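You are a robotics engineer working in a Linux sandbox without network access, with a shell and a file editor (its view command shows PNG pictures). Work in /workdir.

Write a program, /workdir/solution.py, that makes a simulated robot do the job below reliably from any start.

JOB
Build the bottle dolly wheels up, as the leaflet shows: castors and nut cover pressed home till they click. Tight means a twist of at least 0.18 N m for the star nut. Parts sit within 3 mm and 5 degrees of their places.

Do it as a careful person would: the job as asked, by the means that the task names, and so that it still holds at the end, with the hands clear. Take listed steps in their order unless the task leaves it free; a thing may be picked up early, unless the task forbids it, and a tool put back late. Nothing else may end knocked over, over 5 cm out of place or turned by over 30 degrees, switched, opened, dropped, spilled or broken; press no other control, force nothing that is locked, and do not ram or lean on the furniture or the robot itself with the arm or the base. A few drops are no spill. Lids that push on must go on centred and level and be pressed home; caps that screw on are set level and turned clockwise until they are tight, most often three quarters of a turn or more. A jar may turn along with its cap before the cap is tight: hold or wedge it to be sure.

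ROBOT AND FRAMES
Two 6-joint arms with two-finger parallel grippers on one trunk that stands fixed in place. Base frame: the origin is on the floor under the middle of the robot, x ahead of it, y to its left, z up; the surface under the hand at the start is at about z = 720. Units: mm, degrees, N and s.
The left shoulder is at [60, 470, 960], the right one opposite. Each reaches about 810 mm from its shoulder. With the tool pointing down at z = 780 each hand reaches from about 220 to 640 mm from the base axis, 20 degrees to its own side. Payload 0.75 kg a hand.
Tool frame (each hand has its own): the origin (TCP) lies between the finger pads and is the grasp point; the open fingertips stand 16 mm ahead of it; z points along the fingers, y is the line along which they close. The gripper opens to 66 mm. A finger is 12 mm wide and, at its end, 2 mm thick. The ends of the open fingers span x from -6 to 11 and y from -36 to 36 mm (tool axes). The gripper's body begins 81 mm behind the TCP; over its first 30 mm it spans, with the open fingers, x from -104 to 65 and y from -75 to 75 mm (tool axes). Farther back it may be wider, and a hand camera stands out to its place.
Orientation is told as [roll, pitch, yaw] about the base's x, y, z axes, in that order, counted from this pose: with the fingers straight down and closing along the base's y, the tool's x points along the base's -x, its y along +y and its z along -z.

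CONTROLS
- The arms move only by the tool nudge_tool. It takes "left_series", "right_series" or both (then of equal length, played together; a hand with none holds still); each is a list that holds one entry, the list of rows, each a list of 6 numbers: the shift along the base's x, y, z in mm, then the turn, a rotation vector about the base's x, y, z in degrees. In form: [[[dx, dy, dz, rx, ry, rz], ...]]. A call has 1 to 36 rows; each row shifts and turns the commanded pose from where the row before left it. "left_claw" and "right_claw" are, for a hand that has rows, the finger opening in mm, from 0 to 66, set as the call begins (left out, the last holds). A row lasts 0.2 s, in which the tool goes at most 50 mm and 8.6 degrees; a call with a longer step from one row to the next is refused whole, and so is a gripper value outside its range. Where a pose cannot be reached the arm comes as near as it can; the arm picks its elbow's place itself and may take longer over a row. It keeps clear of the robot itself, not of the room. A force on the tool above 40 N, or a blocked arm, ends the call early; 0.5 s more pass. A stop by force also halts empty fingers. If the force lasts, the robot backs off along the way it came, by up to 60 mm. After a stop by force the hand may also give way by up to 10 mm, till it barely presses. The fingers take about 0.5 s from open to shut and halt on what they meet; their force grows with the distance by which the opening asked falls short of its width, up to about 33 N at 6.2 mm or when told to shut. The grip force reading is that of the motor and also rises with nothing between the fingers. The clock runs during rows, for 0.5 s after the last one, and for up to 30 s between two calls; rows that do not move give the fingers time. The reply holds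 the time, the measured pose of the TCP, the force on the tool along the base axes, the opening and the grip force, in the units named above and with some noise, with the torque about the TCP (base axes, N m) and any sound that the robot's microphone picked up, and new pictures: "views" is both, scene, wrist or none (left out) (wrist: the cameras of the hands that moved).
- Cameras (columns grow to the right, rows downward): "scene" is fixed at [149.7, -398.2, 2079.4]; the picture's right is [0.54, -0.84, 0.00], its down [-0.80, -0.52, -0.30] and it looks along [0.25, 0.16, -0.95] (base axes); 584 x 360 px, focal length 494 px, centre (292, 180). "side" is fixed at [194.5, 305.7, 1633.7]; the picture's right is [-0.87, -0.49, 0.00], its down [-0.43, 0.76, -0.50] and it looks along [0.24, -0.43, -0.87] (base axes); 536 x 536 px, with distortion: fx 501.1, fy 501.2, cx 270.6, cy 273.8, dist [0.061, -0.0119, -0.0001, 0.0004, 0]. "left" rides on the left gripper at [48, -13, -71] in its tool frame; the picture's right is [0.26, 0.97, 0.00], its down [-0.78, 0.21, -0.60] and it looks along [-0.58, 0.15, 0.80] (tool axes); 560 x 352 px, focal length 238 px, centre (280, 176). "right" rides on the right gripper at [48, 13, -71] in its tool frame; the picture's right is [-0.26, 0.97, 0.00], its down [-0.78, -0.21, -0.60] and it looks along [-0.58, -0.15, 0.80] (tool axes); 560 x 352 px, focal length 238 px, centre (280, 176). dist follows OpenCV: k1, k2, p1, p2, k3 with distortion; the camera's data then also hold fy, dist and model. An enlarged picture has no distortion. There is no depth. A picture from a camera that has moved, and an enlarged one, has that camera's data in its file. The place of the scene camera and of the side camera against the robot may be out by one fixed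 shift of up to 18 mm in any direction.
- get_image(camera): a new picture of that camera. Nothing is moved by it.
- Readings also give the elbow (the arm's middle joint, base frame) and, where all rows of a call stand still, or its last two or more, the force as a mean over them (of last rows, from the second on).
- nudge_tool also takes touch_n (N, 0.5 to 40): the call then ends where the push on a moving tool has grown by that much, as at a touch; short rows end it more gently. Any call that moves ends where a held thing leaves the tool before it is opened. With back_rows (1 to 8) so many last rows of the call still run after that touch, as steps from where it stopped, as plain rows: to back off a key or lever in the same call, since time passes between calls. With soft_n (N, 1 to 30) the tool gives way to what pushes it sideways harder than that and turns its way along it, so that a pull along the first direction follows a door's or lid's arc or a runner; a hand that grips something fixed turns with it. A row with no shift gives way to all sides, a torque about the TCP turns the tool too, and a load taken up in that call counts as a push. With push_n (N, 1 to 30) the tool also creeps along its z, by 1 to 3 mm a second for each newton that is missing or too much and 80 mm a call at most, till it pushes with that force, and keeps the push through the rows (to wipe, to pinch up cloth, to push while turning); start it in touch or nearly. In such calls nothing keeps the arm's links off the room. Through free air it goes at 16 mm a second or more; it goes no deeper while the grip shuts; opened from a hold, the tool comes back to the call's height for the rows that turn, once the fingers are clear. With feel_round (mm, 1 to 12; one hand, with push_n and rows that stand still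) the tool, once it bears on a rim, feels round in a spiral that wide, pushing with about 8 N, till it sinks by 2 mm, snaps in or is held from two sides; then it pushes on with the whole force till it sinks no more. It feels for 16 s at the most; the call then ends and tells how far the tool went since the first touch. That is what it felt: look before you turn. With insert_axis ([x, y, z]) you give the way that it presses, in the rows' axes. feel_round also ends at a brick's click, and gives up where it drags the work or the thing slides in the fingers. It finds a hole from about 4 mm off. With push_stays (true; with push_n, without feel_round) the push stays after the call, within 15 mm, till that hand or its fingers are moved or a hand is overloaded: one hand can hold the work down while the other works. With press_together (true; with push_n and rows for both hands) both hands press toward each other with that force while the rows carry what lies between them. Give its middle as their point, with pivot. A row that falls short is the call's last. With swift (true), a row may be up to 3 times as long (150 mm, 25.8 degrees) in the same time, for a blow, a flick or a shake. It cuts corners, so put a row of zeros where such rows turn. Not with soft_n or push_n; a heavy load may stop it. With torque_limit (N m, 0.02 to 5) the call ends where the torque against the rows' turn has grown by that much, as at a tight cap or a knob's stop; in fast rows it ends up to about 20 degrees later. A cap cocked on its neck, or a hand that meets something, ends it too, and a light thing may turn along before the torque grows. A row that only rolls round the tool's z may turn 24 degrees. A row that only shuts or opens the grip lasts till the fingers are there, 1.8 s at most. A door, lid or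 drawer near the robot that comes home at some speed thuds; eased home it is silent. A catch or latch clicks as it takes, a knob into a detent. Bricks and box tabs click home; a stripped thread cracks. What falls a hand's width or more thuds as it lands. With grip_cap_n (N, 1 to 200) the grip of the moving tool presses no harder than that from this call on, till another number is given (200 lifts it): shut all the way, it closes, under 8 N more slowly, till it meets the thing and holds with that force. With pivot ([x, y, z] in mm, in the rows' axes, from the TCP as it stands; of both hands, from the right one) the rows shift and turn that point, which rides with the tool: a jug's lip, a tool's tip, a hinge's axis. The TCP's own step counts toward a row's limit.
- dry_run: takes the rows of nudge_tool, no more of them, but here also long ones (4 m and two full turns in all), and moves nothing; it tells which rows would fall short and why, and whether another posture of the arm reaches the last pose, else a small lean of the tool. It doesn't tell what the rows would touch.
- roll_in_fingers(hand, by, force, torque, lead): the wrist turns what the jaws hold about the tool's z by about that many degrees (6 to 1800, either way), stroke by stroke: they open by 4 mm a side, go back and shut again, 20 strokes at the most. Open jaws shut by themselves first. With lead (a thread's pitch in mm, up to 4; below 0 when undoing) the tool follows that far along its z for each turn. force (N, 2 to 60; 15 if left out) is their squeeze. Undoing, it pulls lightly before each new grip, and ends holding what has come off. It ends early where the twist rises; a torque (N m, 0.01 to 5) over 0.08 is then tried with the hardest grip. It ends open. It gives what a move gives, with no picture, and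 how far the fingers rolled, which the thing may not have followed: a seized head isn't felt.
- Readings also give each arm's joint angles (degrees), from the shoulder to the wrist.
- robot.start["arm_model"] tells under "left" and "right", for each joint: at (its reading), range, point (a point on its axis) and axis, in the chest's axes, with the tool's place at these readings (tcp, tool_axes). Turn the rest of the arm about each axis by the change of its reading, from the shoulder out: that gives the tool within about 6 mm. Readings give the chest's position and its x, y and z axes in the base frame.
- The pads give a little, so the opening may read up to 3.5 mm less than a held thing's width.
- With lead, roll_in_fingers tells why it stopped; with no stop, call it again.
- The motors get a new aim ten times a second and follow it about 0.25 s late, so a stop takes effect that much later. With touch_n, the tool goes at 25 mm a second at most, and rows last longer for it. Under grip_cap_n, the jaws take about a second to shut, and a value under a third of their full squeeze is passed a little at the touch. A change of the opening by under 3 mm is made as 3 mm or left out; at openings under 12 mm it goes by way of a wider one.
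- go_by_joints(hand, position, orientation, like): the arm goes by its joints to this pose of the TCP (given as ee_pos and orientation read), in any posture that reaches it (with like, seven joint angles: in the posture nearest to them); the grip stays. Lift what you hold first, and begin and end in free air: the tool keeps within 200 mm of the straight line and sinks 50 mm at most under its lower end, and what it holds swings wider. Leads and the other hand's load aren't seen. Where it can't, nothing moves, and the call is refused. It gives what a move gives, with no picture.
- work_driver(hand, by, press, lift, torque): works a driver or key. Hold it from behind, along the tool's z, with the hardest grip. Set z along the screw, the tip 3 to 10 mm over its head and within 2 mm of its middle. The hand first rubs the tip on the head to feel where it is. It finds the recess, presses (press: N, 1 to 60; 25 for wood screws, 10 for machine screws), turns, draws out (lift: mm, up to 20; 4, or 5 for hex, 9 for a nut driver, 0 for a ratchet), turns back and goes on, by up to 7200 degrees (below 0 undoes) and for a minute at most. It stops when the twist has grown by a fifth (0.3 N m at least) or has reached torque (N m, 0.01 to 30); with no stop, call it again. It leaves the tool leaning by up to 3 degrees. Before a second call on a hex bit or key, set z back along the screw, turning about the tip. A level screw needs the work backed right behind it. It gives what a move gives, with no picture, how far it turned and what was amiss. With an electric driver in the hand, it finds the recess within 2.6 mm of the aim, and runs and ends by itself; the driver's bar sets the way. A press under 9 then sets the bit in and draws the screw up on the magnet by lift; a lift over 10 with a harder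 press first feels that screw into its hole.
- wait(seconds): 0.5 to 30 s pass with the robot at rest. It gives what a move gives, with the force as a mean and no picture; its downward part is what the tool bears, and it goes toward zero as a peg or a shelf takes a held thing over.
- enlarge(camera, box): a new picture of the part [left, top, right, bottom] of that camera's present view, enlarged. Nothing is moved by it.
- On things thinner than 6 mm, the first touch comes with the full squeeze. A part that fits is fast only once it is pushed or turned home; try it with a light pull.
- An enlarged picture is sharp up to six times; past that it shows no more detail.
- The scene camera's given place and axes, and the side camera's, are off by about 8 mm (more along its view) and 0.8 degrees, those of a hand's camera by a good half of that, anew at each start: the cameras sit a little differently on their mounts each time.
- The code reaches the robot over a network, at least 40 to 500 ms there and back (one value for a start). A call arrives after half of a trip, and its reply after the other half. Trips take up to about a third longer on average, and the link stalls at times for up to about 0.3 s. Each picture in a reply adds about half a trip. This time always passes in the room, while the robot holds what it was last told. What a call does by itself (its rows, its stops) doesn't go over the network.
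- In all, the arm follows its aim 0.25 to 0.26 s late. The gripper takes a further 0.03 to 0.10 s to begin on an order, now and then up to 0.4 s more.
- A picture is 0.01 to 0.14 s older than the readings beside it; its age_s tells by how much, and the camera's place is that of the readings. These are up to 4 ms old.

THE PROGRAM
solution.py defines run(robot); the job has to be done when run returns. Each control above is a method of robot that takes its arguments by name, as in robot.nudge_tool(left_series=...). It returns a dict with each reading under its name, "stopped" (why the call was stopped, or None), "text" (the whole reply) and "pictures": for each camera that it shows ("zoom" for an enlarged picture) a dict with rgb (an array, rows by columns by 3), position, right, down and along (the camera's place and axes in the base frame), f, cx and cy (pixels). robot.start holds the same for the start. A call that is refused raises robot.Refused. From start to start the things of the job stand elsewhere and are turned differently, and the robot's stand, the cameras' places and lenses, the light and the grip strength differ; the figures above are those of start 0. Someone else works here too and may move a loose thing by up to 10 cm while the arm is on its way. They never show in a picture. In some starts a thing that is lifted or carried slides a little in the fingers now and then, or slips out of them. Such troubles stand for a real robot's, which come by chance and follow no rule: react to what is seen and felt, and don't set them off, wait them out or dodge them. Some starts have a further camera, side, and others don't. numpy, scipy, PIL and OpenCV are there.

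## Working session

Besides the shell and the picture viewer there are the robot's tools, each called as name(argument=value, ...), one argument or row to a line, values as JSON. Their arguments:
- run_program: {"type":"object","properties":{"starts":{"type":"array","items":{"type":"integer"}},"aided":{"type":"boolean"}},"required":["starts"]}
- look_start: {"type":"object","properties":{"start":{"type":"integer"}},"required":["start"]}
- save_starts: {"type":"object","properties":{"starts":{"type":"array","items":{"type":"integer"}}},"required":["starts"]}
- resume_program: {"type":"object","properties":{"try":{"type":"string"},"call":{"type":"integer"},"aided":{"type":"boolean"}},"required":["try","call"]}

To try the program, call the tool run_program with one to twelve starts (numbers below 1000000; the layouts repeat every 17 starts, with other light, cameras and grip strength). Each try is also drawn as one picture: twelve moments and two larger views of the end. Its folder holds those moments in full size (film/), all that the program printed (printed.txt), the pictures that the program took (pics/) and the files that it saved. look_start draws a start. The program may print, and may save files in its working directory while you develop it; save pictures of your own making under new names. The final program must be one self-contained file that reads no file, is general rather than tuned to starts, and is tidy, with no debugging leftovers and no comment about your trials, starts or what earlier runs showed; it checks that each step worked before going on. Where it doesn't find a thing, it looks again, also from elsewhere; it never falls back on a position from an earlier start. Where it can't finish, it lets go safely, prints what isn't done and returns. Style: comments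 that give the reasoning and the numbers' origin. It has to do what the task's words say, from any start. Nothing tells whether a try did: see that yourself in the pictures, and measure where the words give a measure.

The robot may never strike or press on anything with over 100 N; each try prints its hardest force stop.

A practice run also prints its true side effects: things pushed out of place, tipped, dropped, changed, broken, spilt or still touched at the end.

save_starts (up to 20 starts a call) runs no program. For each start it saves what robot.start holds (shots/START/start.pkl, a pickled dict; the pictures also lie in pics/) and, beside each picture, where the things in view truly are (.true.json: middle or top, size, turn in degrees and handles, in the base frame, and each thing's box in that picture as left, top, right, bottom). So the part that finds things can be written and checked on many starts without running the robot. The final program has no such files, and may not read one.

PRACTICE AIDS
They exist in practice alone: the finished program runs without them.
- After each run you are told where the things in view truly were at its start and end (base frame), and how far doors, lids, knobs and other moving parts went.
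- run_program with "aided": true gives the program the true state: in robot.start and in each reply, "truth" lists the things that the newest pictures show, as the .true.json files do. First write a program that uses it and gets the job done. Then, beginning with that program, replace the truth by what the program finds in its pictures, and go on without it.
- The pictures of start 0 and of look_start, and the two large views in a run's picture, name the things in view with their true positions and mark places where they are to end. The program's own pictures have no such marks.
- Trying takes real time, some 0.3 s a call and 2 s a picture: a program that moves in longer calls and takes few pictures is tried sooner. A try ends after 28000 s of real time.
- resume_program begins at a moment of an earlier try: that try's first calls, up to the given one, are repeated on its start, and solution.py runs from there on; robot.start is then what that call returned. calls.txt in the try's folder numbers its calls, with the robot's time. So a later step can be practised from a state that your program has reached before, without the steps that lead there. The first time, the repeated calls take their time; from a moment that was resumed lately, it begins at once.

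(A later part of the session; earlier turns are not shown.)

```bash
cd /workdir && cat src/i_handle.py
```

```text
# ---------------------------------------------------------------------------------------------
# Picking up and putting down.
# ---------------------------------------------------------------------------------------------

class Grips:
    """Ways to hold a part: the tool's poses in the part's frame and what each costs, with the
    part's width between the fingers and their opening on the way there."""

    def __init__(self, girth, opening, choices):
        self.girth, self.opening = girth, opening
        self.tools, self.costs = (np.array(column) for column in zip(*choices))


def backed(tool, distance):
    return tool @ pose([0, 0, -distance])


def from_above(point, turn, lean=0, roll=0):
    """With lean below 0 the fingers point away from the camera's side."""
    return pose(point, rz(turn) @ ry(lean) @ rx(roll) @ DOWN_AXES)


def by_the_middle(heights, turns, leans):
    """Grips with the fingertips, which stand 16 mm ahead of the tool's point, at the first of these
    heights or, for want of room, at a later one."""
    return [(backed(from_above((0, 0, height + 5 + abs(lean) / 14), turn, lean), 11), (lean / 15) ** 2 + k)
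            for k, height in enumerate(heights) for turn in turns for lean in leans]


BY_STUD = Grips(13, 40, by_the_middle((30,), range(0, 360, 15), range(-40, 41, 8)))
BY_BOSS = Grips(37.4, 56, by_the_middle((6,), range(0, 360, 15), range(-30, 31, 6)))
BY_FLANGE = Grips(45, 62, by_the_middle((2, 5), range(0, 360, 15), range(-48, 49, 6)))
UPRIGHT = Grips(45, 62, by_the_middle((1,), range(0, 360, 5), (0,)))
BY_RIM = Grips(28, 48, by_the_middle((2, 4.5), range(0, 360, 15), range(-36, 37, 6)))
BY_SIDES = Grips(30, 44, [(from_above((x, 0, 23), 180, lean), (lean / 20) ** 2 + (x + 5) / 30)
                          for x in (-5, 7, 20) for lean in range(-30, 11, 5)])
BY_WAIST = Grips(30, 44, [(from_above((0, 0, 23), turn, lean), (lean / 20) ** 2)
                          for turn in (0, 180) for lean in range(-30, 31, 10)])
# Leaning across an arm holds it by its edges, which will do for carrying it.
ANYHOW = Grips(30, 48, [(from_above((x, 0, 23 + 0.3 * abs(roll)), turn, lean, roll),
                         (lean / 25) ** 2 + (roll / 10) ** 2 + abs(x) / 25)
                        for x in (-25, 0, 25) for turn in (0, 180) for lean in range(-40, 41, 10)
                        for roll in range(-36, 37, 6)])
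# The wheel is on the far side from the camera, which would else see nothing of the fork.
BY_EARS = Grips(27.8, 48, [(from_above((4, 0, 43), 0, lean), (lean / 15) ** 2) for lean in range(-25, 26, 5)])
# The gripper leans away from the wheel, if at all, to leave room there for the other hand.
BY_STEM = Grips(11, 28, [(pose((0, 0, 5), rz(around) @ ry(90)) @ backed(from_above((0, 0, 0), turn, side * lean), short),
                          (lean / 20) ** 2 + (short - 5) / 5)
                         for around in range(0, 360, 10) for turn, side in ((0, 1), (180, -1))
                         for lean in (0, 15, 30) for short in (5, 9)])
# These only do for carrying a fallen castor: on the ears, on the fork's edges and across the wheel.
ROUGH = [Grips(27.8, 40, [(pose(point, ry(around)) @ backed(from_above((0, 0, 0), turn), short), (short - 5) / 6)
                          for point in ((3, 0, 36), AXLE) for around in range(-135, 136, 15)
                          for turn in (0, 180) for short in (5, 11)]),
         Grips(25.8, 38, [(pose((0.8, 0, 25), rx(side * 90) @ ry(around)) @ backed(from_above((0, 0, 0), turn, lean), short),
                           (short - 10) / 5 + (around / 20) ** 2)
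                          for side in (1, -1) for around in (-20, 0, 20) for turn in (90, 270)
                          for lean in range(-45, 46, 15) for short in (10, 16, 22)]),
         Grips(40, 51, [(pose(AXLE, rx(side * 90)) @ backed(from_above((0, 0, 0), turn + aside, lean, roll), short),
                         1 + (short - 10) / 4 + (roll / 15) ** 2 + (aside / 60) ** 2)
                        for side in (1, -1) for turn in (90, 270) for aside in range(-60, 61, 15)
                        for lean in range(-45, 46, 15) for roll in (-12, 0, 12) for short in (10, 14)])]
# For pressing with the fingertips, which stand TIP_GAP over the part: on the cover's top, and astride
# the wheel so that it cannot roll away.
TIP_GAP = 5.0
ON_TOP = {COVER: Grips(14, 14, [(from_above((0, 0, 26 + TIP_GAP), turn), 0) for turn in range(0, 360, 15)]),
          CASTOR: Grips(18, 18, [(from_above((AXLE[0], 0, 86 + TIP_GAP), turn), 0) for turn in (90, 270)])}


class Handler(Surveyor):
    def clear_at(self, hand, tool, openings, ignore=(), extra=()):
        """The room for the gripper at a pose and on its way in."""
        obstacles = self.obstacles(hand, ignore) + list(extra)
        return min(self.gap(hand.fingers(backed(tool, back), opening) + hand.body(hand.joints(backed(tool, back))),
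                            obstacles, 6) for back, opening in itertools.product((0, 15, 35), openings))

    def choose(self, hand, thing, grips, targets=None):
        """The best of these grips on a thing with which it can be taken to one of the targets
        (poses for the thing), as (cost, tool in the thing's frame); None if there is none."""
        tools = thing.pose @ grips.tools
        costs = (grips.costs + hand.strain(tools) + hand.strain(backed(tools, 55))
                 + 0.1 * travel_time(hand.joints(tools), hand.q) + (angle_between(tools[:, :3, 2], -UP) / 45) ** 4)
        # A quick test against the table and the robot's deck spares most of the full ones.
        body = np.vstack([place(at, thinned(shape.skin, 150)) for shape, at in hand.fingers(pose(), grips.opening) + [(PALM, pose())]])
        points = body @ np.swapaxes(tools[:, :3, :3], 1, 2) + tools[:, None, :3, 3]
        inside = (points > ROBOT_DECK.hull.min(0)) & (points < ROBOT_DECK.hull.max(0))
        costs[(inside.all(2) | (points[..., 2] < TABLE)).any(1)] = np.inf
        if targets is not None:
            ends = np.array(targets)[None] @ grips.tools[:, None]
            later = (hand.strain(ends) + hand.strain(shifted(ends, 50 * UP))
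                     + 0.1 * travel_time(hand.joints(ends), hand.joints(tools)[:, None]))
            costs = costs + later.min(1)
        best = None
        for k in cheapest(costs, 150):
            if best and costs[k] > best[0]:
                break
            room = min(self.clear_at(hand, tools[k], [grips.opening]),
                       self.clear_at(hand, tools[k], [grips.girth], [thing]))
            cost = costs[k] + (4 - min(room, 4)) ** 2 / 3
            if room > 1 and (best is None or cost < best[0]) and (targets is None or any(
                    self.clear_at(hand, ends[k, j], [grips.girth + 12], [thing]) > 1 for j in cheapest(later[k], 6))):
                best = cost, grips.tools[k]
        return best

    def reach_for(self, hand, thing, grips, grip):
        """Brings the open fingers round a thing, after a last look at it from just before."""
        skin = place(inv(grip), thing.shape.skin)
        mouth = max(20 - skin[(np.abs(skin[:, :2]) < [14, 40]).all(1), 2].min(), 3)
        self.go(hand, hand.joints(backed(thing.pose @ grip, max(55, mouth + 10))), 2, grips.opening)
        before = thing.pose
        if not self.locate(hand, thing):
            raise Lost(thing)
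        if np.linalg.norm(offset(thing.pose, before, grip[:3, 3]) / [8, 8, 8, 8, 8, 8]) > 1:
            raise Setback(f'the {thing.kind.name} was not where it had been')
        tool, hand.clicked = thing.pose @ grip, False
        hand.check(hand.shift(hand.line_up(tool, tool[:3, 2], mouth, within=1.0)))
        miss = tool[:3, 3] - hand.tool[:3, 3]
        if np.linalg.norm(miss) > 6:
            hand.shift(-tool[:3, 2] * mouth)
            raise Setback(f'the fingers did not get round the {thing.kind.name}')
        if miss @ tool[:3, 2] > 1:
            hand.check(hand.shift(tool[:3, 2] * (miss @ tool[:3, 2])))

    def close_on(self, hand, thing, grips, grip):
        """The pads draw the part into their middle and square it to them."""
        hold = inv(hand.tool) @ thing.pose
        hand.grip(0)
        if not -5 < hand.width - grips.girth < 6:
            hand.grip(grips.opening)
            hand.shift(-hand.tool[:3, 2] * 40)
            raise Setback(f'the fingers did not get hold of the {thing.kind.name}')
        hold = moved(hold, offset(inv(grip), hold, grip[:3, 3]) * [0, 1, 0, 1, 0, 1], grip[:3, 3])
        hand.load, hand.hold, hand.girth, hand.grips = thing, hold, hand.width, grips

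    def measure_hold(self, hand):
        """Finds how the load sits in the fingers, which shift it as they close and may let it slide.
        As it must be there, a lower bar will do: the dark parts show few edges from so near."""
        thing, picture = hand.load, hand.picture(hand.load.surround(6))
        slips = np.vstack([np.eye(6), -np.eye(6)])[::2] * [7, 7, 7, 12, 12, 12]
        best = Sighting(thing.pose)
        for steps in ([np.zeros(6)], slips):
            guesses = [hand.tool @ moved(hand.hold, step, place(inv(hand.hold), (0, 0, 0))) for step in steps]
            best = max(best, self.examine(picture, thing.shape, guesses, (3, 3, 3, 4, 4, 4), thing, 4),
                       key=lambda sighting: sighting.score - 0.02 * (sighting is not best))
            if convincing(best):
                break
        if convincing(best, bar=0.68):
            thing.pose, hand.hold = best.pose, inv(hand.tool) @ best.pose
        return convincing(best, bar=0.68)

    def grasp(self, hand, things, grips, targets=None):
        """Looks at whichever of the things is the easiest to take to one of the targets, and shuts
        the fingers on it."""
        for thing in things[:1] if len(things) == 1 else self.by_ease(hand, things, grips, targets):
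            if not self.inspect(hand, thing):
                raise Lost(thing)
            choice = self.choose(hand, thing, grips, targets)
            if choice:
                thing.source = thing.pose
                self.reach_for(hand, thing, grips, choice[1])
                return self.close_on(hand, thing, grips, choice[1])
        raise NoGrip(f'the {hand.side} hand finds no grip on the {things[0].kind.name}')

    def by_ease(self, hand, things, grips, targets):
        choices = [(self.choose(hand, thing, grips, targets), thing) for thing in things]
        return [thing for _, thing in sorted((c for c in choices if c[0]), key=lambda c: c[0][0])]

    def lift(self, hand, height=40):
        """Lifts the load straight up, and then if need be out from under the robot's deck."""
        start = hand.tool
        ends = [hand.joints(shifted(start, (ahead, 0, height))) for ahead in (0, 20, 40)]
        deck = [self.gap([(hand.load.shape, hand.tool_at(q) @ hand.hold)], [(ROBOT_DECK, pose())], 12) for q in ends]
        hand.follow(hand.straight(shifted(start, min(height, 24) * UP), 8) + [ends[np.argmax(deck)]], pace=10, rest=1)
        self.measure_hold(hand)

    def let_go(self, hand, back=45):
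        hand.relax()
        opening, hand.load = hand.girth + 16, None
        hand.grip(opening)
        hand.follow(hand.straight(backed(hand.tool, back), 10), pace=15, rest=1)

    def meeting(self, giver, taker, grips):
        """Where the giver should hold its load, and by which of the grips the taker should get it
        there. Both hands point down as far as they can, and keep low in case it falls."""
        turns = Rotation.random(4000, random_state=0).as_matrix()
        easy = np.argsort(grips.costs)[:3]
        pointing = np.array([inv(giver.hold)[:3, 2], grips.tools[easy[0], :3, 2]])
        turns = turns[((turns @ pointing.T)[:, 2] < -0.35).all(1)]
        places = box(range(270, 480, 50), range(-160, 161, 40), range(810, 980, 40))
        poses = pose(places[:, None], turns).reshape(-1, 4, 4)
        tools = poses @ inv(giver.hold)
        costs = giver.strain(tools) + giver.strain(backed(tools, 45)) + (poses[:, 2, 3] - TABLE) / 120
        poses, tools, costs = (column[np.isfinite(costs)] for column in (poses, tools, costs))
        takes = poses[:, None] @ grips.tools[easy]
        costs = costs[:, None] + grips.costs[easy] + taker.strain(takes) + taker.strain(backed(takes, 70))
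        for k, j in zip(*np.unravel_index(cheapest(costs, 200), costs.shape)):
            q, after = giver.joints(tools[k]), giver.body(giver.joints(tools[k])) + giver.fingers(tools[k])
            if (self.room(giver, q) >= ROOM and self.room(taker, taker.joints(takes[k, j]), grips.opening) >= ROOM
                    and self.clear_at(taker, takes[k, j], [grips.opening, grips.girth], [giver.load], after) > 2):
                return q, grips.tools[easy[j]]
        raise Setback('the hands cannot meet')

    def hand_over(self, giver, grips, target):
        """Passes the load to the other hand, by one of the grips with which that gets to the target."""
        taker, thing, ends = self.other(giver), giver.load, target @ grips.tools
        later = 2 * (taker.strain(ends) + taker.strain(shifted(ends, 50 * UP)))
        self.park(taker)
        posture, grip = self.meeting(giver, taker, Grips(grips.girth, grips.opening, zip(grips.tools, grips.costs + later)))
        self.go(giver, posture, 2)
        # The arms may disagree by some mm up here, so the taker goes by its own looks.
        self.go(taker, taker.joints(backed(thing.pose @ grip, 75)), 2, grips.opening)
        if not self.locate(taker, thing):
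            giver.grip(0)
            giver.check(True)
            raise Setback(f'the {thing.kind.name} is not to be seen in the {giver.side} hand')
        self.reach_for(taker, thing, grips, grip)
        self.close_on(taker, thing, grips, grip)
        giver.load = None
        self.let_go(giver)
        self.park(giver)

    def put_down(self, hand, targets):
        """Sets the load on the table or a tray, at the handiest of the targets."""
        thing, tools = hand.load, np.array(targets) @ inv(hand.hold)
        costs = hand.strain(tools) + hand.strain(shifted(tools, 40 * UP)) + 0.1 * travel_time(hand.joints(tools), hand.q)
        best = next((k for k in cheapest(costs, 40) if self.clear_at(hand, tools[k], [hand.girth + 12]) > -2), None)
        if best is None:
            raise Setback(f'there is no room to put down the {thing.kind.name}')
        self.go(hand, hand.joints(shifted(tools[best], 30 * UP)))
        hand.check(hand.shift(hand.line_up(shifted(tools[best], -3 * UP), -UP, 9, within=2.0), pace=3))
        self.let_go(hand)
        thing.pose = pose([*thing.pose[:2, 3], targets[best][2, 3]], targets[best][:3, :3])

    def move(self, hand, things, grips, targets):
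        """Takes one of the things, or the one already held, to one of the targets."""
        if not hand.load:
            self.park(self.other(hand))
            self.grasp(hand, things, grips, targets)
            self.lift(hand)
        self.put_down(hand, targets)
```

```bash
cd /workdir && cat src/k_job.py
```

```text
# ---------------------------------------------------------------------------------------------
# The job, in the leaflet's order. Each step starts from whatever state it finds, so that it can
# simply be called again after a setback.
# ---------------------------------------------------------------------------------------------

PARTS = {ARM: 5, PLATE: 1, NUT: 1, COVER: 1, CASTOR: 5}
PITCH = 2.5  # of the stud's thread, as measured
TIGHT = 0.27  # N m: half as much again as the task asks, for the error of the reading


class Job(Builder):
    def __init__(self, robot):
        super().__init__(robot)
        # An arm enters between the hub's wedges, whose tops are 21.4 above the slot's floor. The nut
        # sinks by only 1.5 before its thread holds it up, so it has to be well centred instead.
        self.seats = [Seat(ARM, self.hub, pose(axes=rz(72 * k)) @ pose([ARM_RADIUS, 0, 0]), 21.4, 17.2,
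                           point=(-46.2, 0, 5.2)) for k in range(5)]
        self.seats += [Seat(PLATE, self.hub, pose(DECK * UP), 24, 19.8),
                       Seat(NUT, self.hub, pose((DECK + 15) * UP), 9, 10, slack=1.7)]
        self.vacated = []  # places in the tray that arms have left

    def free(self, kind):
        return [seat for seat in self.seats if seat.kind is kind and not seat.part]

    def take_stock(self):
        """Finds the castor tray with its parts, and the arm tray. The arms wait for the left hand."""
        self.search(RACK, 1, [(430, -380, 170)])
        self.search(TRAY, 1, [(430, 230, 170)])
        rack = self.all(RACK)[0]
        for kind in (PLATE, NUT, COVER):
            self.search(kind, 1, [(*rack.centre[:2], 140)])
        # Fallen castors have rolled round the block.
        self.search(CASTOR, 5, [(*place(rack.pose, (x, y, 0))[:2], 115) for x in (160, -60) for y in (110, -110)])
        # The leaflet stands behind the castor tray and whatever lies beyond it.
        far = max(place(inv(rack.pose) @ t.pose, t.shape.hull)[:, 0].max() for t in [rack] + self.all(CASTOR))
        self.wall, self.floor = rack.pose @ pose([far + 12, 60, 0]), TABLE

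    def find_again(self, thing):
        """Finds a thing that was dropped or moved. Someone else moves a thing by 10 cm at the most."""
        near = [(*thing.centre[:2], 130)]
        if thing is self.dolly:
            others = [t for t in self.things if t is not thing]
            self.things = list(others)
            try:
                self.search(thing.kind, 1, near)
                thing.pose = thing.kind.nearest_twin(self.things[-1].pose, thing.pose)
            finally:
                self.things = others + [thing]
            return
        hand = min((h for h in (self.left, self.right) if not h.load), key=lambda h: np.linalg.norm(h.tool[:3, 3] - thing.centre))
        for seat in self.free(thing.kind):  # it may have fallen onto its seat
            if np.linalg.norm(self.misfit(thing, seat)[:2]) < 12:
                thing.pose = self.target(seat, thing.pose)
                if self.inspect(hand, thing, thorough=True):
                    return
        if thing in self.things:
            self.things.remove(thing)
        self.search(thing.kind, PARTS[thing.kind] - len(self.mounted(thing.kind)), near)

    def site_hub(self, turn=None):
        """Moves the bare hub to the best spot, with this turn or with any."""
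        hand, hub, spot = self.right, self.dolly, self.best_spot()
        if turn is None and not hand.load and np.linalg.norm(spot - hub.pose[:3, 3]) < 12:
            return
        turns = range(-60, 61, 15) if turn is None else wrap(turn, 72) + np.array([0, -72, 72])
        self.move(hand, [hub], BY_STUD, [pose(spot, rz(heading(hub.pose[:3, 0]) + t)) for t in turns])
        if not self.inspect(hand, hub):
            raise Lost(hub)

    def bearing(self, hand, seat):
        """How far round the dolly a seat is from facing a hand's shoulder."""
        centre = self.dolly.pose[:3, 3]
        return wrap(heading(self.target(seat)[:3, 3] - centre) - heading(SHOULDERS[hand.side] - centre))

    def effort(self, hand, seat, grips, frame):
        """How strained a hand is at a seat when the dolly has the pose frame: with its load, or
        else with the best of these grips."""
        tools, costs = (inv(hand.hold)[None], 0) if hand.load else (grips.tools, grips.costs)
        turns = (0,) if seat.kind.repeats == 1 else np.arange(0, 360, 30)
        ends = frame @ seat.bearer.pose @ seat.at @ pose(axes=rz(turns))[:, None] @ tools
        cramped = np.maximum(260 - ends[..., 0, 3], 0) / 8  # by the robot's deck
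        return np.min(hand.strain(ends) + hand.strain(shifted(ends, 50 * UP)) + cramped + costs)

    def swing_dolly(self, turn):
        """Slides the dolly to its best spot and turns it by up to this much. It is taken by an arm
        or, if none is in reach, by the stud, which may slip in the fingers."""
        dolly = self.dolly
        by_arm = Grips(30, 44, [(arm.pose @ tool, cost) for arm in self.mounted(ARM)
                                for tool, cost in zip(BY_WAIST.tools, BY_WAIST.costs)])
        for grips, most in [(by_arm, 108), (by_arm, 72), (BY_STUD, 108), (by_arm, 36)]:
            if grips is BY_STUD and self.mounted(PLATE):
                continue
            goal = pose(self.best_spot(), rz(np.clip(turn, -most, most)) @ dolly.pose[:3, :3])
            choices = [(self.choose(hand, dolly, grips, [goal]), hand) for hand in (self.left, self.right) if not hand.load]
            for _, hand in sorted((c for c in choices if c[0]), key=lambda c: c[0][0]):
                self.park(self.other(hand))
                self.grasp(hand, [dolly], grips, [goal])
                hand.load = None
                self.slide(hand, goal)
                self.let_go(hand)
                if not self.inspect(hand, dolly):
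                    raise Lost(dolly)
                return
        raise Setback('the dolly cannot be turned')

    def offer(self, hand, kind, grips):
        """The free seat that a hand can best fill; the dolly is moved if there is none."""
        seats = self.free(kind)
        for seat in seats:
            if any(self.engaged(thing, seat) for thing in self.all(kind)):
                return seat
        for _ in range(5):
            efforts = [self.effort(hand, seat, grips, self.dolly.pose) for seat in seats]
            spot, axes = self.best_spot(), self.dolly.pose[:3, :3]
            least, turn = min((abs(turn) / 150 + self.effort(hand, seat, grips, pose(spot, rz(turn) @ axes)), turn)
                              for turn in range(-180, 180, 6) for seat in seats)
            if min(efforts) < max(2, least + 0.5):
                return seats[np.argmin(efforts + np.abs([self.bearing(hand, seat) for seat in seats]) / 1000)]
            if self.mounted(ARM):
                self.swing_dolly(turn)
            else:
                self.site_hub(turn)
        raise Setback(f'no seat for the {kind.name} is in reach')

    def fetch(self, hand, seat, grips, things=None):
        """Gets a part for a seat into the fingers. One that is part way onto its seat is taken
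        where it is."""
        if not hand.load:
            self.park(self.other(hand))
            things = [t for t in self.all(seat.kind) if self.engaged(t, seat)] or things or self.all(seat.kind)
            turns = (0,) if seat.kind.repeats == 1 else range(0, 360, 30)
            self.grasp(hand, things, grips, [self.target(seat) @ pose(axes=rz(turn)) for turn in turns])
            if not self.engaged(hand.load, seat):
                self.vacated += [hand.load.pose] * (seat.kind is ARM)
                self.lift(hand)

    def bring_nearer(self, hand):
        """Moves an arm that is too far off for a proper grip to a place that another has left."""
        places = [where for where in self.vacated if self.vacant(ARM.shape, where, hand.load)]
        if not places:
            raise Setback('no arm is in reach')
        self.move(hand, self.all(ARM), ANYHOW, places[:2])

    def lay_arm(self):
        """Lays an arm on its peg, and with it turns the hub so that the next slot is in reach."""
        hand = self.left
        if hand.load and hand.grips is ANYHOW:
            self.bring_nearer(hand)
        seat = self.offer(hand, ARM, BY_SIDES)
        try:
            self.fetch(hand, seat, BY_SIDES)
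        except NoGrip:
            self.bring_nearer(hand)
            self.fetch(hand, seat, BY_SIDES)
        arm = hand.load
        self.insert(hand, seat, self.target(seat), short=1.5)
        self.lower(hand, seat)
        turns = [self.bearing(hand, other) for other in self.free(ARM) if other is not seat]
        turn = min(turns, key=abs) if turns else 0
        spot, grip = self.best_spot(), inv(self.dolly.pose) @ hand.tool
        goals = [pose(spot, rz(np.clip(turn, -rest, rest) - turn) @ self.dolly.pose[:3, :3]) for rest in range(36, 110, 6)]
        for goal in [goal for goal in goals if hand.strain(goal @ grip) < 1.5][:1]:
            self.slide(hand, goal)
        self.let_go(hand)
        self.confirm(hand, arm, seat)
        self.seats.append(Seat(CASTOR, seat.part, pose([SOCKET_X, 0, DECK - STEM]), STEM, STEM - 4.5))

    def lay_plate(self):
        hand = self.right
        seat = self.offer(hand, PLATE, BY_BOSS)
        self.fetch(hand, seat, BY_BOSS)
        plate = hand.load
        self.insert(hand, seat, self.handiest(hand, seat))
        self.lower(hand, seat)
        self.let_go(hand)
        self.confirm(hand, plate, seat)

    def twist(self, hand, seat, span, push):
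        """Turns the held nut clockwise by up to span, and returns whether it got tight. The hand
        bears down, so that friction holds the dolly; that gives some 0.5 N m before the dolly turns
        along, and so spares the thread. A nut that runs free reads up to 0.15 N m, the wrist's friction."""
        axis, tool, angle, torques = self.target(seat)[:3, 3], hand.tool, 0, [0.15]
        while angle < span:
            excess = torques[-1] - min(np.median(torques), 0.2)
            angles = np.linspace(angle, min(angle + (12 if excess > 0.12 else 40), span), 6)
            path = [shifted(turned(tool, -a * UP, axis), -PITCH * a / 360 * UP) for a in angles]
            hand.check(hand.press(path, push + 8 * (excess > 0.12), pace=20))
            angle, torques = angles[-1], torques + [hand.moment[2]]
            if min(torques[-2:]) - min(np.median(torques), 0.2) > TIGHT:
                return True
        return False

    def screw_nut(self):
        hand, (nut,) = self.right, self.all(NUT)
        seat = self.offer(hand, NUT, UPRIGHT)
        if not self.engaged(nut, seat):
            # A nut that lay near the robot is held aslant. Its thread is only started that way.
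            self.fetch(hand, seat, BY_FLANGE)
            self.insert(hand, seat, self.handiest(hand, seat, -140))
            self.twist(hand, seat, 60, 9)
        for _ in range(7):  # it takes three turns, and the wrist makes nearly one at a time
            if hand.load:
                self.let_go(hand, 25)
            rolls = hand.joints(nut.pose @ UPRIGHT.tools)[:, 5]
            wound_back = Grips(UPRIGHT.girth, UPRIGHT.opening, zip(UPRIGHT.tools, np.abs(rolls + 155) / 20))
            self.grasp(hand, [nut], wound_back)
            self.measure_hold(hand)
            if not self.sight(hand, seat) or np.linalg.norm(self.misfit(nut, seat)[:2]) > 4:
                raise Setback('the star nut is not on the stud')
            if self.twist(hand, seat, 160 - hand.q[5], 16):
                self.let_go(hand)
                self.confirm(hand, nut, seat)
                self.seats.append(Seat(COVER, seat.part, pose(14.5 * UP), 6.5, 4.3, slack=2.5))
                return
        raise Setback('the star nut does not get tight')

    def snap_in(self, hand, seat, grips, things=None):
        """Puts a part on its seat and presses it home: in the fingers or, if it slides in them, from
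        above. The click tells that it is home."""
        self.fetch(hand, seat, grips, things)
        part, tips = hand.load, ON_TOP[seat.kind]
        self.insert(hand, seat, self.handiest(hand, seat))
        self.bear_on(hand, seat, inv(hand.hold))
        if not hand.clicked:
            self.let_go(hand)
            part.pose = shifted(self.target(seat, part.pose), seat.entered / 2 * UP)
            if not self.inspect(hand, part) or not self.sight(hand, seat):
                raise Lost(part)
            choice = self.engaged(part, seat) and self.choose(hand, part, tips)
            if choice:
                self.reach_for(hand, part, tips, choice[1])
                hand.shift(-TIP_GAP * UP, pace=2.5)
                self.bear_on(hand, seat, backed(choice[1], -TIP_GAP))
        if hand.clicked:
            self.count_in(part, seat, self.target(seat, part.pose))
        self.let_go(hand)
        if not seat.part:
            raise Setback(f'the {part.kind.name} does not click')

    def fit_cover(self):
        self.snap_in(self.right, self.offer(self.right, COVER, UPRIGHT), BY_RIM)

    def clearings(self, castor):
        """Poses for a castor in the open: on the block or in the other half of its tray, whichever is
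        handier. It can rest on an ear, on its back, or on its wheel and stem; the two nearest of these
        attitudes are offered."""
        spots = np.vstack([box((-50, -75, -100), (-45, 0, 45), (TRAY_FLOOR,)), box((72,), (-45, 0, 45), (24,))])
        costs, spots = np.abs(spots[:, 1]) / 5, place(self.all(RACK)[0].pose, spots)
        costs += np.abs(spots[:, 0] - 390) / 2
        for other in self.all(CASTOR):
            costs += (other is not castor) * 3 * np.maximum(95 - np.linalg.norm(spots - other.centre, axis=1), 0)
        spot = spots[np.argmin(costs)]
        rests = sorted((rx(90), rx(-90), ry(-94), ry(65)), key=lambda rest: -rest[2] @ castor.pose[2, :3])
        return [pose(spot - [*(axes @ castor.shape.centre)[:2], (castor.shape.hull @ axes[2]).min()], axes)
                for axes in yawed(30, rests[:2])]

    def next_castor(self):
        """The castor that is the least trouble, the hand that picks it up, and its grips. One that
        lies is taken by its stem and passed to the other hand; if its stem is hard to get at, it is
        first moved into the open."""
        options = []
        for hand, castor in itertools.product((self.left, self.right), self.all(CASTOR)):
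            begun = [seat for seat in self.free(CASTOR) if self.engaged(castor, seat)]
            for grips, trouble in [(BY_EARS, 0), (BY_STEM, 6)] + [(grips, 11) for grips in ROUGH]:
                if trouble - 100 * len(begun) < min((option[0] for option in options), default=np.inf):
                    choice = self.choose(hand, castor, grips, self.clearings(castor) if grips in ROUGH else None)
                    if choice:
                        options.append((choice[0] + trouble - 100 * len(begun), castor, hand, grips))
        if not options:
            raise NoGrip('no castor can be gripped as it lies')
        return min(options, key=lambda option: option[0])[1:]

    def fit_castor(self):
        holder = next((hand for hand in (self.left, self.right) if hand.load), None)
        castor, hand, grips = (holder.load, holder, holder.grips) if holder else self.next_castor()
        if grips in ROUGH:
            self.move(hand, [castor], grips, self.clearings(castor))
            grips = BY_STEM
        fitter = hand if grips is BY_EARS else self.other(hand)
        seat = self.offer(fitter, CASTOR, BY_EARS)
        if grips is BY_STEM:
            if not hand.load:
                self.park(fitter)
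                self.grasp(hand, [castor], BY_STEM)
                self.lift(hand)
            self.hand_over(hand, BY_EARS, self.target(seat))
        self.snap_in(fitter, seat, BY_EARS, [castor])

    def handiest(self, hand, seat, roll=0):
        """A seat's pose; for a round part, turned so that the wrist is nearest to a roll."""
        targets = self.target(seat) @ pose(axes=rz((0,) if seat.kind.repeats == 1 else np.arange(0, 360, 5)))
        tools = targets @ inv(hand.hold)
        return targets[np.argmin(hand.strain(tools) + np.abs(hand.joints(tools)[:, 5] - roll) / 100)]

    def persist(self, step, *arguments):
        """Tries a step till it works, finding again whatever gets lost on the way."""
        lost = []
        for attempts_left in range(7, -1, -1):
            try:
                while lost:
                    self.find_again(lost[-1])
                    lost.pop()
                return step(*arguments)
            except (Setback, self.robot.Refused) as setback:
                if not attempts_left:
                    raise
                if isinstance(setback, Lost) and setback.thing not in lost:
                    lost.append(setback.thing)

    def add(self, kind, count):
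        """Fits one more part of a kind, unless so many are on already."""
        steps = {ARM: self.lay_arm, PLATE: self.lay_plate, NUT: self.screw_nut, COVER: self.fit_cover,
                 CASTOR: self.fit_castor}
        if len(self.mounted(kind)) < count:
            steps[kind]()

    def work(self):
        self.persist(self.calibrate, self.right)
        self.persist(self.take_stock)
        self.persist(self.site_hub)
        self.persist(self.calibrate, self.left)
        self.persist(self.search, ARM, 5, [(*self.all(TRAY)[0].centre[:2], 140)])
        for kind, count in PARTS.items():
            for k in range(count):
                self.persist(self.add, kind, k + 1)

    def withdraw(self, hand):
        """Leaves a load on its seat or where it came from, and takes the hand out of the way."""
        thing = hand.load
        if thing and any(self.engaged(thing, seat) for seat in self.free(thing.kind)):
            self.let_go(hand)
        elif thing:
            floor, choices = place(thing.source, thing.shape.hull)[:, 2].min(), [thing.source[:3, :3]]
            choices += yawed(30, [rot(swing(hand.tool[:3, 2], -UP)) @ thing.pose[:3, :3]])
            self.put_down(hand, [pose([*thing.source[:2, 3], floor - (thing.shape.hull @ axes[2]).min()], axes)
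                                 for axes in choices])
        self.park(hand)


def run(robot):
    job = Job(robot)
    try:
        job.work()
    except (Setback, robot.Refused) as setback:
        print('Cannot finish:', setback)
    for hand in (job.left, job.right):
        try:
            job.withdraw(hand)
        except (Setback, robot.Refused) as setback:
            print(f'The {hand.side} hand stays where it is:', setback)
    missing = [f'{count - len(job.mounted(kind))} x {kind.name}' for kind, count in PARTS.items()
               if len(job.mounted(kind)) < count]
    print('Not fitted: ' + ', '.join(missing) if missing else 'The dolly is built.')
```

```bash
cd /workdir && cat src/a_geom.py src/b_shape.py src/c_parts.py
```

```text
import copy
import functools
import itertools
import re

import cv2
import numpy as np
from scipy.optimize import least_squares
from scipy.spatial import ConvexHull, cKDTree
from scipy.spatial.transform import Rotation

# ---------------------------------------------------------------------------------------------
# Geometry. Poses are 4 x 4 matrices, lengths mm, angles degrees.
# ---------------------------------------------------------------------------------------------

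UP = np.array([0.0, 0.0, 1.0])
DOWN_AXES = np.diag([-1.0, 1.0, -1.0])  # the tool's axes at orientation [0, 0, 0]


def unit(v):
    v = np.asarray(v, float)
    return v / np.maximum(np.linalg.norm(v, axis=-1, keepdims=True), 1e-12)


def rot(vector):
    return Rotation.from_rotvec(np.asarray(vector, float), degrees=True).as_matrix()


def rotvec(matrix):
    return Rotation.from_matrix(matrix).as_rotvec(degrees=True)


def about(axis, angle):
    """Rotation about the x, y or z axis (0, 1, 2); the angle may be an array."""
    angle = np.radians(np.asarray(angle, float))
    i, j = (axis + 1) % 3, (axis + 2) % 3
    m = np.zeros(angle.shape + (3, 3))
    m[..., axis, axis] = 1
    m[..., i, i] = m[..., j, j] = np.cos(angle)
    m[..., j, i] = np.sin(angle)
    m[..., i, j] = -np.sin(angle)
    return m


def rx(angle):
    return about(0, angle)


def ry(angle):
    return about(1, angle)


def rz(angle):
    return about(2, angle)


def pose(position=(0, 0, 0), axes=None):
    position = np.asarray(position, float)
    axes = np.eye(3) if axes is None else np.asarray(axes)
    t = np.zeros(np.broadcast_shapes(position.shape[:-1], axes.shape[:-2]) + (4, 4))
    t[..., :3, :3], t[..., :3, 3], t[..., 3, 3] = axes, position, 1
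    return t


def inv(t):
    back = np.swapaxes(t[..., :3, :3], -1, -2)
    return pose(-(back @ t[..., :3, 3:])[..., 0], back)


def place(t, points):
    return np.asarray(points, float) @ t[:3, :3].T + t[:3, 3]


def shifted(t, shift):
    return pose(shift) @ t


def turned(t, vector, centre):
    """The pose t, turned by a rotation vector about a point."""
    return pose(centre, rot(vector)) @ pose(-np.asarray(centre, float)) @ t


def heading(v):
    return np.degrees(np.arctan2(v[..., 1], v[..., 0]))


def wrap(angle, period=360.0):
    return (angle + period / 2) % period - period / 2


def angle_between(a, b):
    return np.degrees(np.arccos(np.clip(np.sum(unit(a) * unit(b), -1), -1, 1)))


def swing(a, b):
    """The smallest rotation vector that takes direction a to direction b."""
    return unit(np.cross(a, b)) * angle_between(a, b)


def nearest_turn(where, like, repeats):
    """A pose turned about its own z, by whole steps of so many to a turn (0: by any amount), to
    come nearest to another."""
    turn = heading((where[:3, :3].T @ like[:3, :3])[:, 0])
    return where @ pose(axes=rz(turn - wrap(turn, 360 / repeats) if repeats else turn))


def circle(radius, centre=(0, 0), start=0.0, end=360.0, step=10.0):
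    a = np.radians(np.linspace(start, end, int(np.ceil(abs(end - start) / step)) + 1))
    return np.stack([np.cos(a), np.sin(a)], 1) * radius + centre


def prism(outline, low, high):
    return np.vstack([np.c_[outline, np.full(len(outline), float(z))] for z in (low, high)])


def lathe(profile, centre=(0, 0), step=10.0):
    """Corners of a body of revolution about z from its (radius, height) pairs."""
    return np.vstack([prism(circle(r, centre, step=step)[:-1], z, z) for r, z in profile])


def box(x, y, z):
    return np.array(list(itertools.product(x, y, z)), float)


# ---------------------------------------------------------------------------------------------
# Shapes: unions of convex solids, with samples along the edges that a picture can show.
# ---------------------------------------------------------------------------------------------

PAINTS = ('yellow', 'blue', 'brown', 'wood', 'dark', 'tyre', 'grey')


class Shape:
    """A part's model. Each solid is (corners, colour); each hole is the (centre, radius, normal)
    of a round rim in one of its faces, or up to 2 mm under it."""

    def __init__(self, solids, holes=(), spacing=1.5, crispness=1.0):
        self.crispness = crispness  # how much better than most shapes' its edges show
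        self.corners, self.planes, self.colours, self._sketches = [], [], [], {}
        edges, skin = [], []
        for corners, colour in solids:
            hull = ConvexHull(np.unique(np.round(corners, 6), axis=0))
            self.corners.append(hull.points[hull.vertices])
            self.planes.append(np.unique(np.round(hull.equations, 5), axis=0))
            self.colours.append(colour)
            edges += self._hull_edges(hull)
            skin.append(self._hull_skin(hull, 2 * spacing))
        for centre, radius, normal in holes:
            normal = np.array(normal, float)
            axes = rot(swing(UP, normal)) if normal[2] > -0.99 else rx(180)
            rim = np.c_[circle(radius), np.zeros(37)] @ axes.T + centre
            edges += [(a, b, normal, normal, True) for a, b in zip(rim, rim[1:])]
        self._sample_edges(edges, spacing)
        self.skin, self.skin_normals = (np.vstack(c) for c in zip(*skin))
        self.skin_colours = np.repeat(self.colours, [len(s[0]) for s in skin])
        outer = self.depth(self.skin + 0.2 * self.skin_normals) < 0
        self.skin, self.skin_normals = self.skin[outer], self.skin_normals[outer]
        self.skin_colours = self.skin_colours[outer]
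        every = np.vstack(self.corners)
        self.hull = every[ConvexHull(every).vertices]
        self.centre = (every.min(0) + every.max(0)) / 2
        self.radius = np.linalg.norm(every - self.centre, axis=1).max()

    @staticmethod
    def _hull_edges(hull):
        """Edges as (end, end, normal, normal, sharp). A soft edge shows only as an outline."""
        found = []
        for face, others in enumerate(hull.neighbors):
            for opposite, other in enumerate(others):
                n1, n2 = hull.equations[face, :3], hull.equations[other, :3]
                if other > face and n1 @ n2 < 0.9999:
                    a, b = hull.points[np.delete(hull.simplices[face], opposite)]
                    found.append((a, b, n1, n2, n1 @ n2 < 0.8))
        return found

    @staticmethod
    def _hull_skin(hull, spacing):
        """Points spread evenly over the surface, with their normals."""
        a, b, c = np.moveaxis(hull.points[hull.simplices], 1, 0)
        area = np.cumsum(np.linalg.norm(np.cross(b - a, c - a), axis=1) / 2)
        k = np.arange(int(area[-1] / spacing ** 2) + 1) + 0.5
        face = np.searchsorted(area, k / len(k) * area[-1])
        u, v = np.sqrt(k * 0.7548776662 % 1)[:, None], (k * 0.5698402910 % 1)[:, None]
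        return a[face] * (1 - u) + (b[face] * (1 - v) + c[face] * v) * u, hull.equations[face, :3]

    def _sample_edges(self, edges, spacing):
        a, b, n1, n2, sharp = (np.array(c) for c in zip(*edges))
        length = np.linalg.norm(b - a, axis=1)
        count = np.maximum(1, np.round(length / spacing).astype(int))
        e = np.repeat(np.arange(len(a)), count)
        part = np.concatenate([(np.arange(n) + 0.5) / n for n in count])[:, None]
        points = a[e] + (b - a)[e] * part
        # Drop what is buried, and seams where two solids are flush: there, material fills half
        # of a small ring round the edge.
        across = np.cross(unit(b - a), n1)[e]
        ring = circle(0.3, start=15, end=345, step=30)
        rim = (n1 == n2).all(1)[e]
        surface = points + n1[e] * (rim * np.clip(self.depth(points), 0, 2))[:, None]
        filled = sum(self.depth(surface + u * n1[e] + v * across) > 0 for u, v in ring)
        keep = (filled < len(ring)) & ~(sharp[e] & (filled == len(ring) // 2) & ~rim)
        e = e[keep]
        self.points, self.surface, self.tangents = points[keep], surface[keep], unit(b - a)[e]
        self.normals, self.sharp = np.stack([n1[e], n2[e]]), sharp[e]
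        self.lengths = (length / count)[e]

    def depth(self, points, least=-4.0):
        """How far each point lies inside the shape; below 0, down to least, about how far outside."""
        depth = np.full(len(points), least)
        for corners, planes in zip(self.corners, self.planes):
            near = np.maximum(corners.min(0) - points, points - corners.max(0)).max(1) < -least
            depth[near] = np.maximum(depth[near], -(points[near] @ planes[:, :3].T + planes[:, 3]).max(1))
        return depth

    def distance(self, points, limit):
        """About how far outside the nearest of the points is, if that is less than limit."""
        points = points[np.linalg.norm(points - self.centre, axis=1) < self.radius + max(limit, 0)]
        for corners, planes in zip(self.corners, self.planes) if len(points) else ():
            near = points[np.maximum(corners.min(0) - points, points - corners.max(0)).max(1) < limit]
            limit = (near @ planes[:, :3].T + planes[:, 3]).max(1).min(initial=limit)
        return limit

    def hides(self, eye, points, swell=-0.15):
        """Whether the shape, grown by swell, lies between the eye and each point."""
        hidden = np.zeros(len(points), bool)
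        rays = eye - points
        for corners, planes in zip(self.corners, self.planes):
            middle = corners.mean(0)
            size = np.linalg.norm(corners - middle, axis=1).max() + max(swell, 0)
            off = np.linalg.norm(np.cross(middle - points, unit(rays)), axis=1)
            near = np.flatnonzero(~hidden & (off < size))
            height = points[near] @ planes[:, :3].T + planes[:, 3] - swell
            slope = rays[near] @ planes[:, :3].T
            cut = -height / np.where(np.abs(slope) < 1e-9, 1e-9, slope)
            enters = np.where(slope < -1e-9, cut, 0).max(1, initial=0)
            leaves = np.where(slope >= -1e-9, cut, 1).min(1, initial=1)
            hidden[near] = enters < leaves
        return hidden

    def visible_edges(self, eye):
        front = np.sum(self.normals * unit(eye - self.points), 2) > 0.02
        seen = np.flatnonzero(np.where(self.sharp, front.any(0), front[0] != front[1]))
        return seen[~self.hides(eye, self.surface[seen])]

    def visible_skin(self, eye):
        seen = np.flatnonzero(np.sum(self.skin_normals * unit(eye - self.skin), 1) > 0.25)
        return seen[~self.hides(eye, self.skin[seen])]

    def sketch(self, eye):
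        """A few edge and skin samples that show from about this direction, with the skin samples'
        paints and weights. They are kept, since a search asks for the same directions again."""
        key = tuple(np.round(unit(eye - self.centre) * 6).astype(int))
        if key not in self._sketches:
            eye = self.centre + unit(key) * np.linalg.norm(eye - self.centre)
            edges, skin = self.visible_edges(eye), self.visible_skin(eye)
            groups = [skin[self.skin_colours[skin] == paint] for paint in PAINTS]
            groups = [thinned(g, min(24, int(2 * len(g) ** 0.5))) for g in groups]
            paints = np.repeat(np.arange(len(PAINTS)), [len(g) for g in groups])
            self._sketches[key] = (thinned(edges, 90), np.concatenate(groups), paints,
                                   np.full(len(paints), 1 / max(len(paints), 1)))
        return self._sketches[key]


def thinned(items, count):
    return items[np.linspace(0, len(items) - 1, min(count, len(items))).astype(int)]


# ---------------------------------------------------------------------------------------------
# The parts, with dimensions measured from close pictures. Each has its origin at the bottom, on
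# its axis, and z up as it sits in the finished dolly.
# ---------------------------------------------------------------------------------------------

TABLE = 720.0  # as the task gives it; the calibration measures heights from here
TRAY_FLOOR = 4.0
ARM_RADIUS, SOCKET_X, DOLLY_RADIUS = 88.4, 49.0, 152.4
DECK = 27.0  # the height of the hub's boss and of the mounted arms
STEM, AXLE = 18.0, np.array([10.0, 0.0, 52.0])  # of a castor


def hub_solids():
    rim, half_slot = 62.0, 15.7
    solids = [lathe([(rim, 0), (rim, 5.2)], step=6), lathe([(16.9, 5.2), (16.9, 26.8)]),
              lathe([(6.5, 26.8), (6.5, 49.4), (5.6, 51)], step=15)]
    corner = np.degrees(np.arcsin(half_slot / rim))
    wedge = np.vstack([circle(rim, start=corner, end=72 - corner, step=6),
                       circle(half_slot / np.sin(np.radians(36)), start=36, end=36)])
    for k in range(5):
        solids += [prism(wedge, 5.2, 26.6) @ rz(72 * k).T,
                   lathe([(3.95, 5.2), (3.95, 23.3), (3.3, 24.6)], (42.2, 0), step=20) @ rz(72 * k).T]
    return [(s, 'grey') for s in solids], []


def arm_solids():
    outline = np.vstack([circle(15.3, (SOCKET_X, 0), -90, 90), [(-64.4, 15.3), (-64.4, -15.3)]])
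    return ([(prism(outline, 5.2, DECK), 'blue'), (lathe([(15.3, 0), (15.3, 5.2)], (SOCKET_X, 0)), 'blue')],
            [((-46.2, 0, DECK), 4.5, UP), ((SOCKET_X, 0, DECK - 1.4), 5.6, UP)])


def plate_solids():
    return ([(lathe([(52, 0), (52, 4)], step=6), 'grey'), (lathe([(18.7, 4), (18.7, 15)]), 'grey')],
            [((0, 0, 15), 7.2, UP)])


def nut_solids():
    point = np.array([(0, 0), (14.9, 8.6), (22.3, 2), (22.3, -2), (14.9, -8.6)])
    solids = [lathe([(23, 0), (23, 2)]), lathe([(6.5, 14.5), (6.5, 21)], step=15)]
    solids += [prism(point, 2, 14.5) @ rz(60 * k).T for k in range(6)]
    return [(s, 'dark') for s in solids], []


def cover_solids():
    return [(lathe([(14, 0), (14, 8.8), (13.8, 9.5), (13.2, 10)]), 'yellow')], []


def castor_solids():
    """The wheel trails towards +x and its axle lies along y."""
    axle = AXLE[::2]
    ear = np.vstack([circle(10.5, (7.8, 49.3), 0, 180, 15), [(-12, 25), (13.6, 25)]])
    tread = [(16.9 + 3.1 * np.cos(a), side * (6 + 3.1 * np.sin(a)))
             for a in np.radians([0, 22, 45, 68, 90]) for side in (1, -1)]
    sideways = [(prism(ear, 11.1, 13.8), 'dark'), (prism(ear, -11.1, -13.8), 'dark'),
                (lathe(tread, axle), 'tyre'), (lathe([(13.5, -9.5), (13.5, 9.5)], axle), 'yellow'),
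                (lathe([(3, -14.8), (3, 14.8)], axle, 30), 'steel')]
    solids = [(corners @ rx(90).T, paint) for corners, paint in sideways]
    return solids + [(lathe([(4.3, 0), (5.5, 1.5), (5.5, STEM)], step=20), 'steel'),
                     (lathe([(13, STEM), (13, 23.6)], step=15), 'steel'),
                     (box((-12, 13.6), (-11.1, 11.1), (25, 27.7)), 'dark')], []


def tray_solids():
    solids = [box((-155.5, 155.5), (-103.5, 103.5), (0, TRAY_FLOOR))]
    for side in (1, -1):
        solids += [box((side * 155.5, side * 153.5), (-103.5, 103.5), (TRAY_FLOOR, 11)),
                   box((-153.5, 153.5), (side * 103.5, side * 101.5), (TRAY_FLOOR, 11))]
    return [(s, 'brown') for s in solids], []


def rack_solids():
    """The tray that also holds the block with the castors' holes."""
    holes = [(34.7, -62), (34.7, 0), (34.7, 62), (106.5, -31), (106.5, 31)]
    return (tray_solids()[0] + [(box((9.4, 134.4), (-97.3, 97.3), (TRAY_FLOOR, 24)), 'wood')],
            [((x, y, 24), 6, UP) for x, y in holes])


class Kind:
    """A kind of thing: its model, how often it repeats in a turn about z (0: it is round), and
    its usual and its rare stances, each as groups of (turns, height of what it stands on)."""

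    def __init__(self, name, model, spacing, repeats, usual, rare=(), crispness=1.0):
        self.name, self.model, self.repeats = name, model, repeats
        self.shape = Shape(*model, spacing, crispness)
        self.usual, self.rare = ([pose([0, 0, TABLE + floor - (self.shape.hull @ r[2]).min()], r)
                                  for turns, floor in groups for r in turns] for groups in (usual, rare))

    def nearest_twin(self, where, like):
        """Of the poses that look the same as this one, the one nearest to another."""
        return nearest_turn(where, like, self.repeats)


def yawed(step, leans=(np.eye(3),), span=360):
    return [rz(a) @ lean for a in np.arange(0, span, step) for lean in leans]


LEVEL = [np.eye(3)]
LYING = yawed(15, [ry(tilt) @ rz(roll) for tilt in (70, 90, 110) for roll in range(0, 360, 30)])
HUB = Kind('hub', hub_solids(), 1.5, 5, [(yawed(8, span=72), 0)])
# A loose arm slopes by nearly 3 degrees, since its round end stands on the socket's boss.
ARM = Kind('arm', arm_solids(), 1.5, 1, [(yawed(6, [ry(-2.6)]), 3)],
           [(yawed(6, [rx(90), rx(-90), rx(180)]), 2), (yawed(6), 20), (yawed(6, [ry(12), ry(-14)]), 0)], 1.15)
PLATE = Kind('clamp plate', plate_solids(), 1.5, 0, [(LEVEL, 4)], [(LEVEL, 26), (yawed(30, [rx(12)]), 2)])
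NUT = Kind('star nut', nut_solids(), 1.0, 6, [(yawed(12, span=60), 4)],
           [(yawed(12, span=60), 28), (yawed(30, [rx(158), rx(90)]), 2)])
COVER = Kind('nut cover', cover_solids(), 1.0, 0, [(LEVEL, 4)], [(LEVEL, 28), (yawed(20, [rx(90)], 180), 2)])
CASTOR = Kind('castor', castor_solids(), 1.0, 1, [(yawed(15), 6), (LYING, 2)], [(LYING, 24)], 1.12)
TRAY = Kind('arm tray', tray_solids(), 4.0, 2, [(yawed(4, span=180), 0)])
RACK = Kind('castor tray', rack_solids(), 4.0, 1, [(yawed(4), 0)], crispness=0.9)


def assembly(members):
    """The kind of thing that (kind, pose) pairs make together."""
    solids = [(place(at, corners), paint) for kind, at in members for corners, paint in kind.model[0]]
    holes = [(place(at, centre), radius, at[:3, :3] @ normal)
             for kind, at in members for centre, radius, normal in kind.model[1]]
    return Kind('dolly', (solids, holes), 2.0, 1, [(yawed(3), 0)])


# The gripper in its tool frame, from the task's figures and from pictures of it. A finger is a
# wedge whose inner face, at y = 0, leans outward behind the pad.
FINGER_CORNERS = np.vstack([box((-6, 6), (0, 2), (16,)), box((-11, 12), (0, 9), (-2,)),
                            box((-22, 25), (3, 24), (-40,)), box((-28, 33), (4, 27), (-52, -66)),
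                            box((-24, 28), (4, 27), (-80,))])
FINGERS = [Shape([(FINGER_CORNERS * [1, side, 1], 'dark')], spacing=2.5) for side in (1, -1)]
PALM = Shape([(box((-37, 37), (-79, 79), (-108, -78)), 'dark'),    # the fingers' rail
              (box((-40, 40), (-32, 32), (-235, -108)), 'dark'),   # the wrist
              (box((-113, -40), (-29, 29), (-153, -106)), 'dark'),  # the bracket behind
              (box((37, 69), (-26, 26), (-97, -70)), 'dark')],     # the camera
             spacing=6.0)
FOREARM = Shape([(box((-40, 40), (-40, 40), (-330, 30)), 'dark')], spacing=10.0)
# The deck that the arms stand on reaches out over the table's edge.
ROBOT_DECK = Shape([(box((-260, 188), (-610, 610), (780, 836)), 'dark')], spacing=60.0)
# The leaflet is an A3 card that leans back by 27 degrees; this wall, leaning by 20, stands for it.
WALL = Shape([(box((0, 200), (-330, 330), (-100, 330)) @ ry(20).T, 'white')], spacing=60.0)
```

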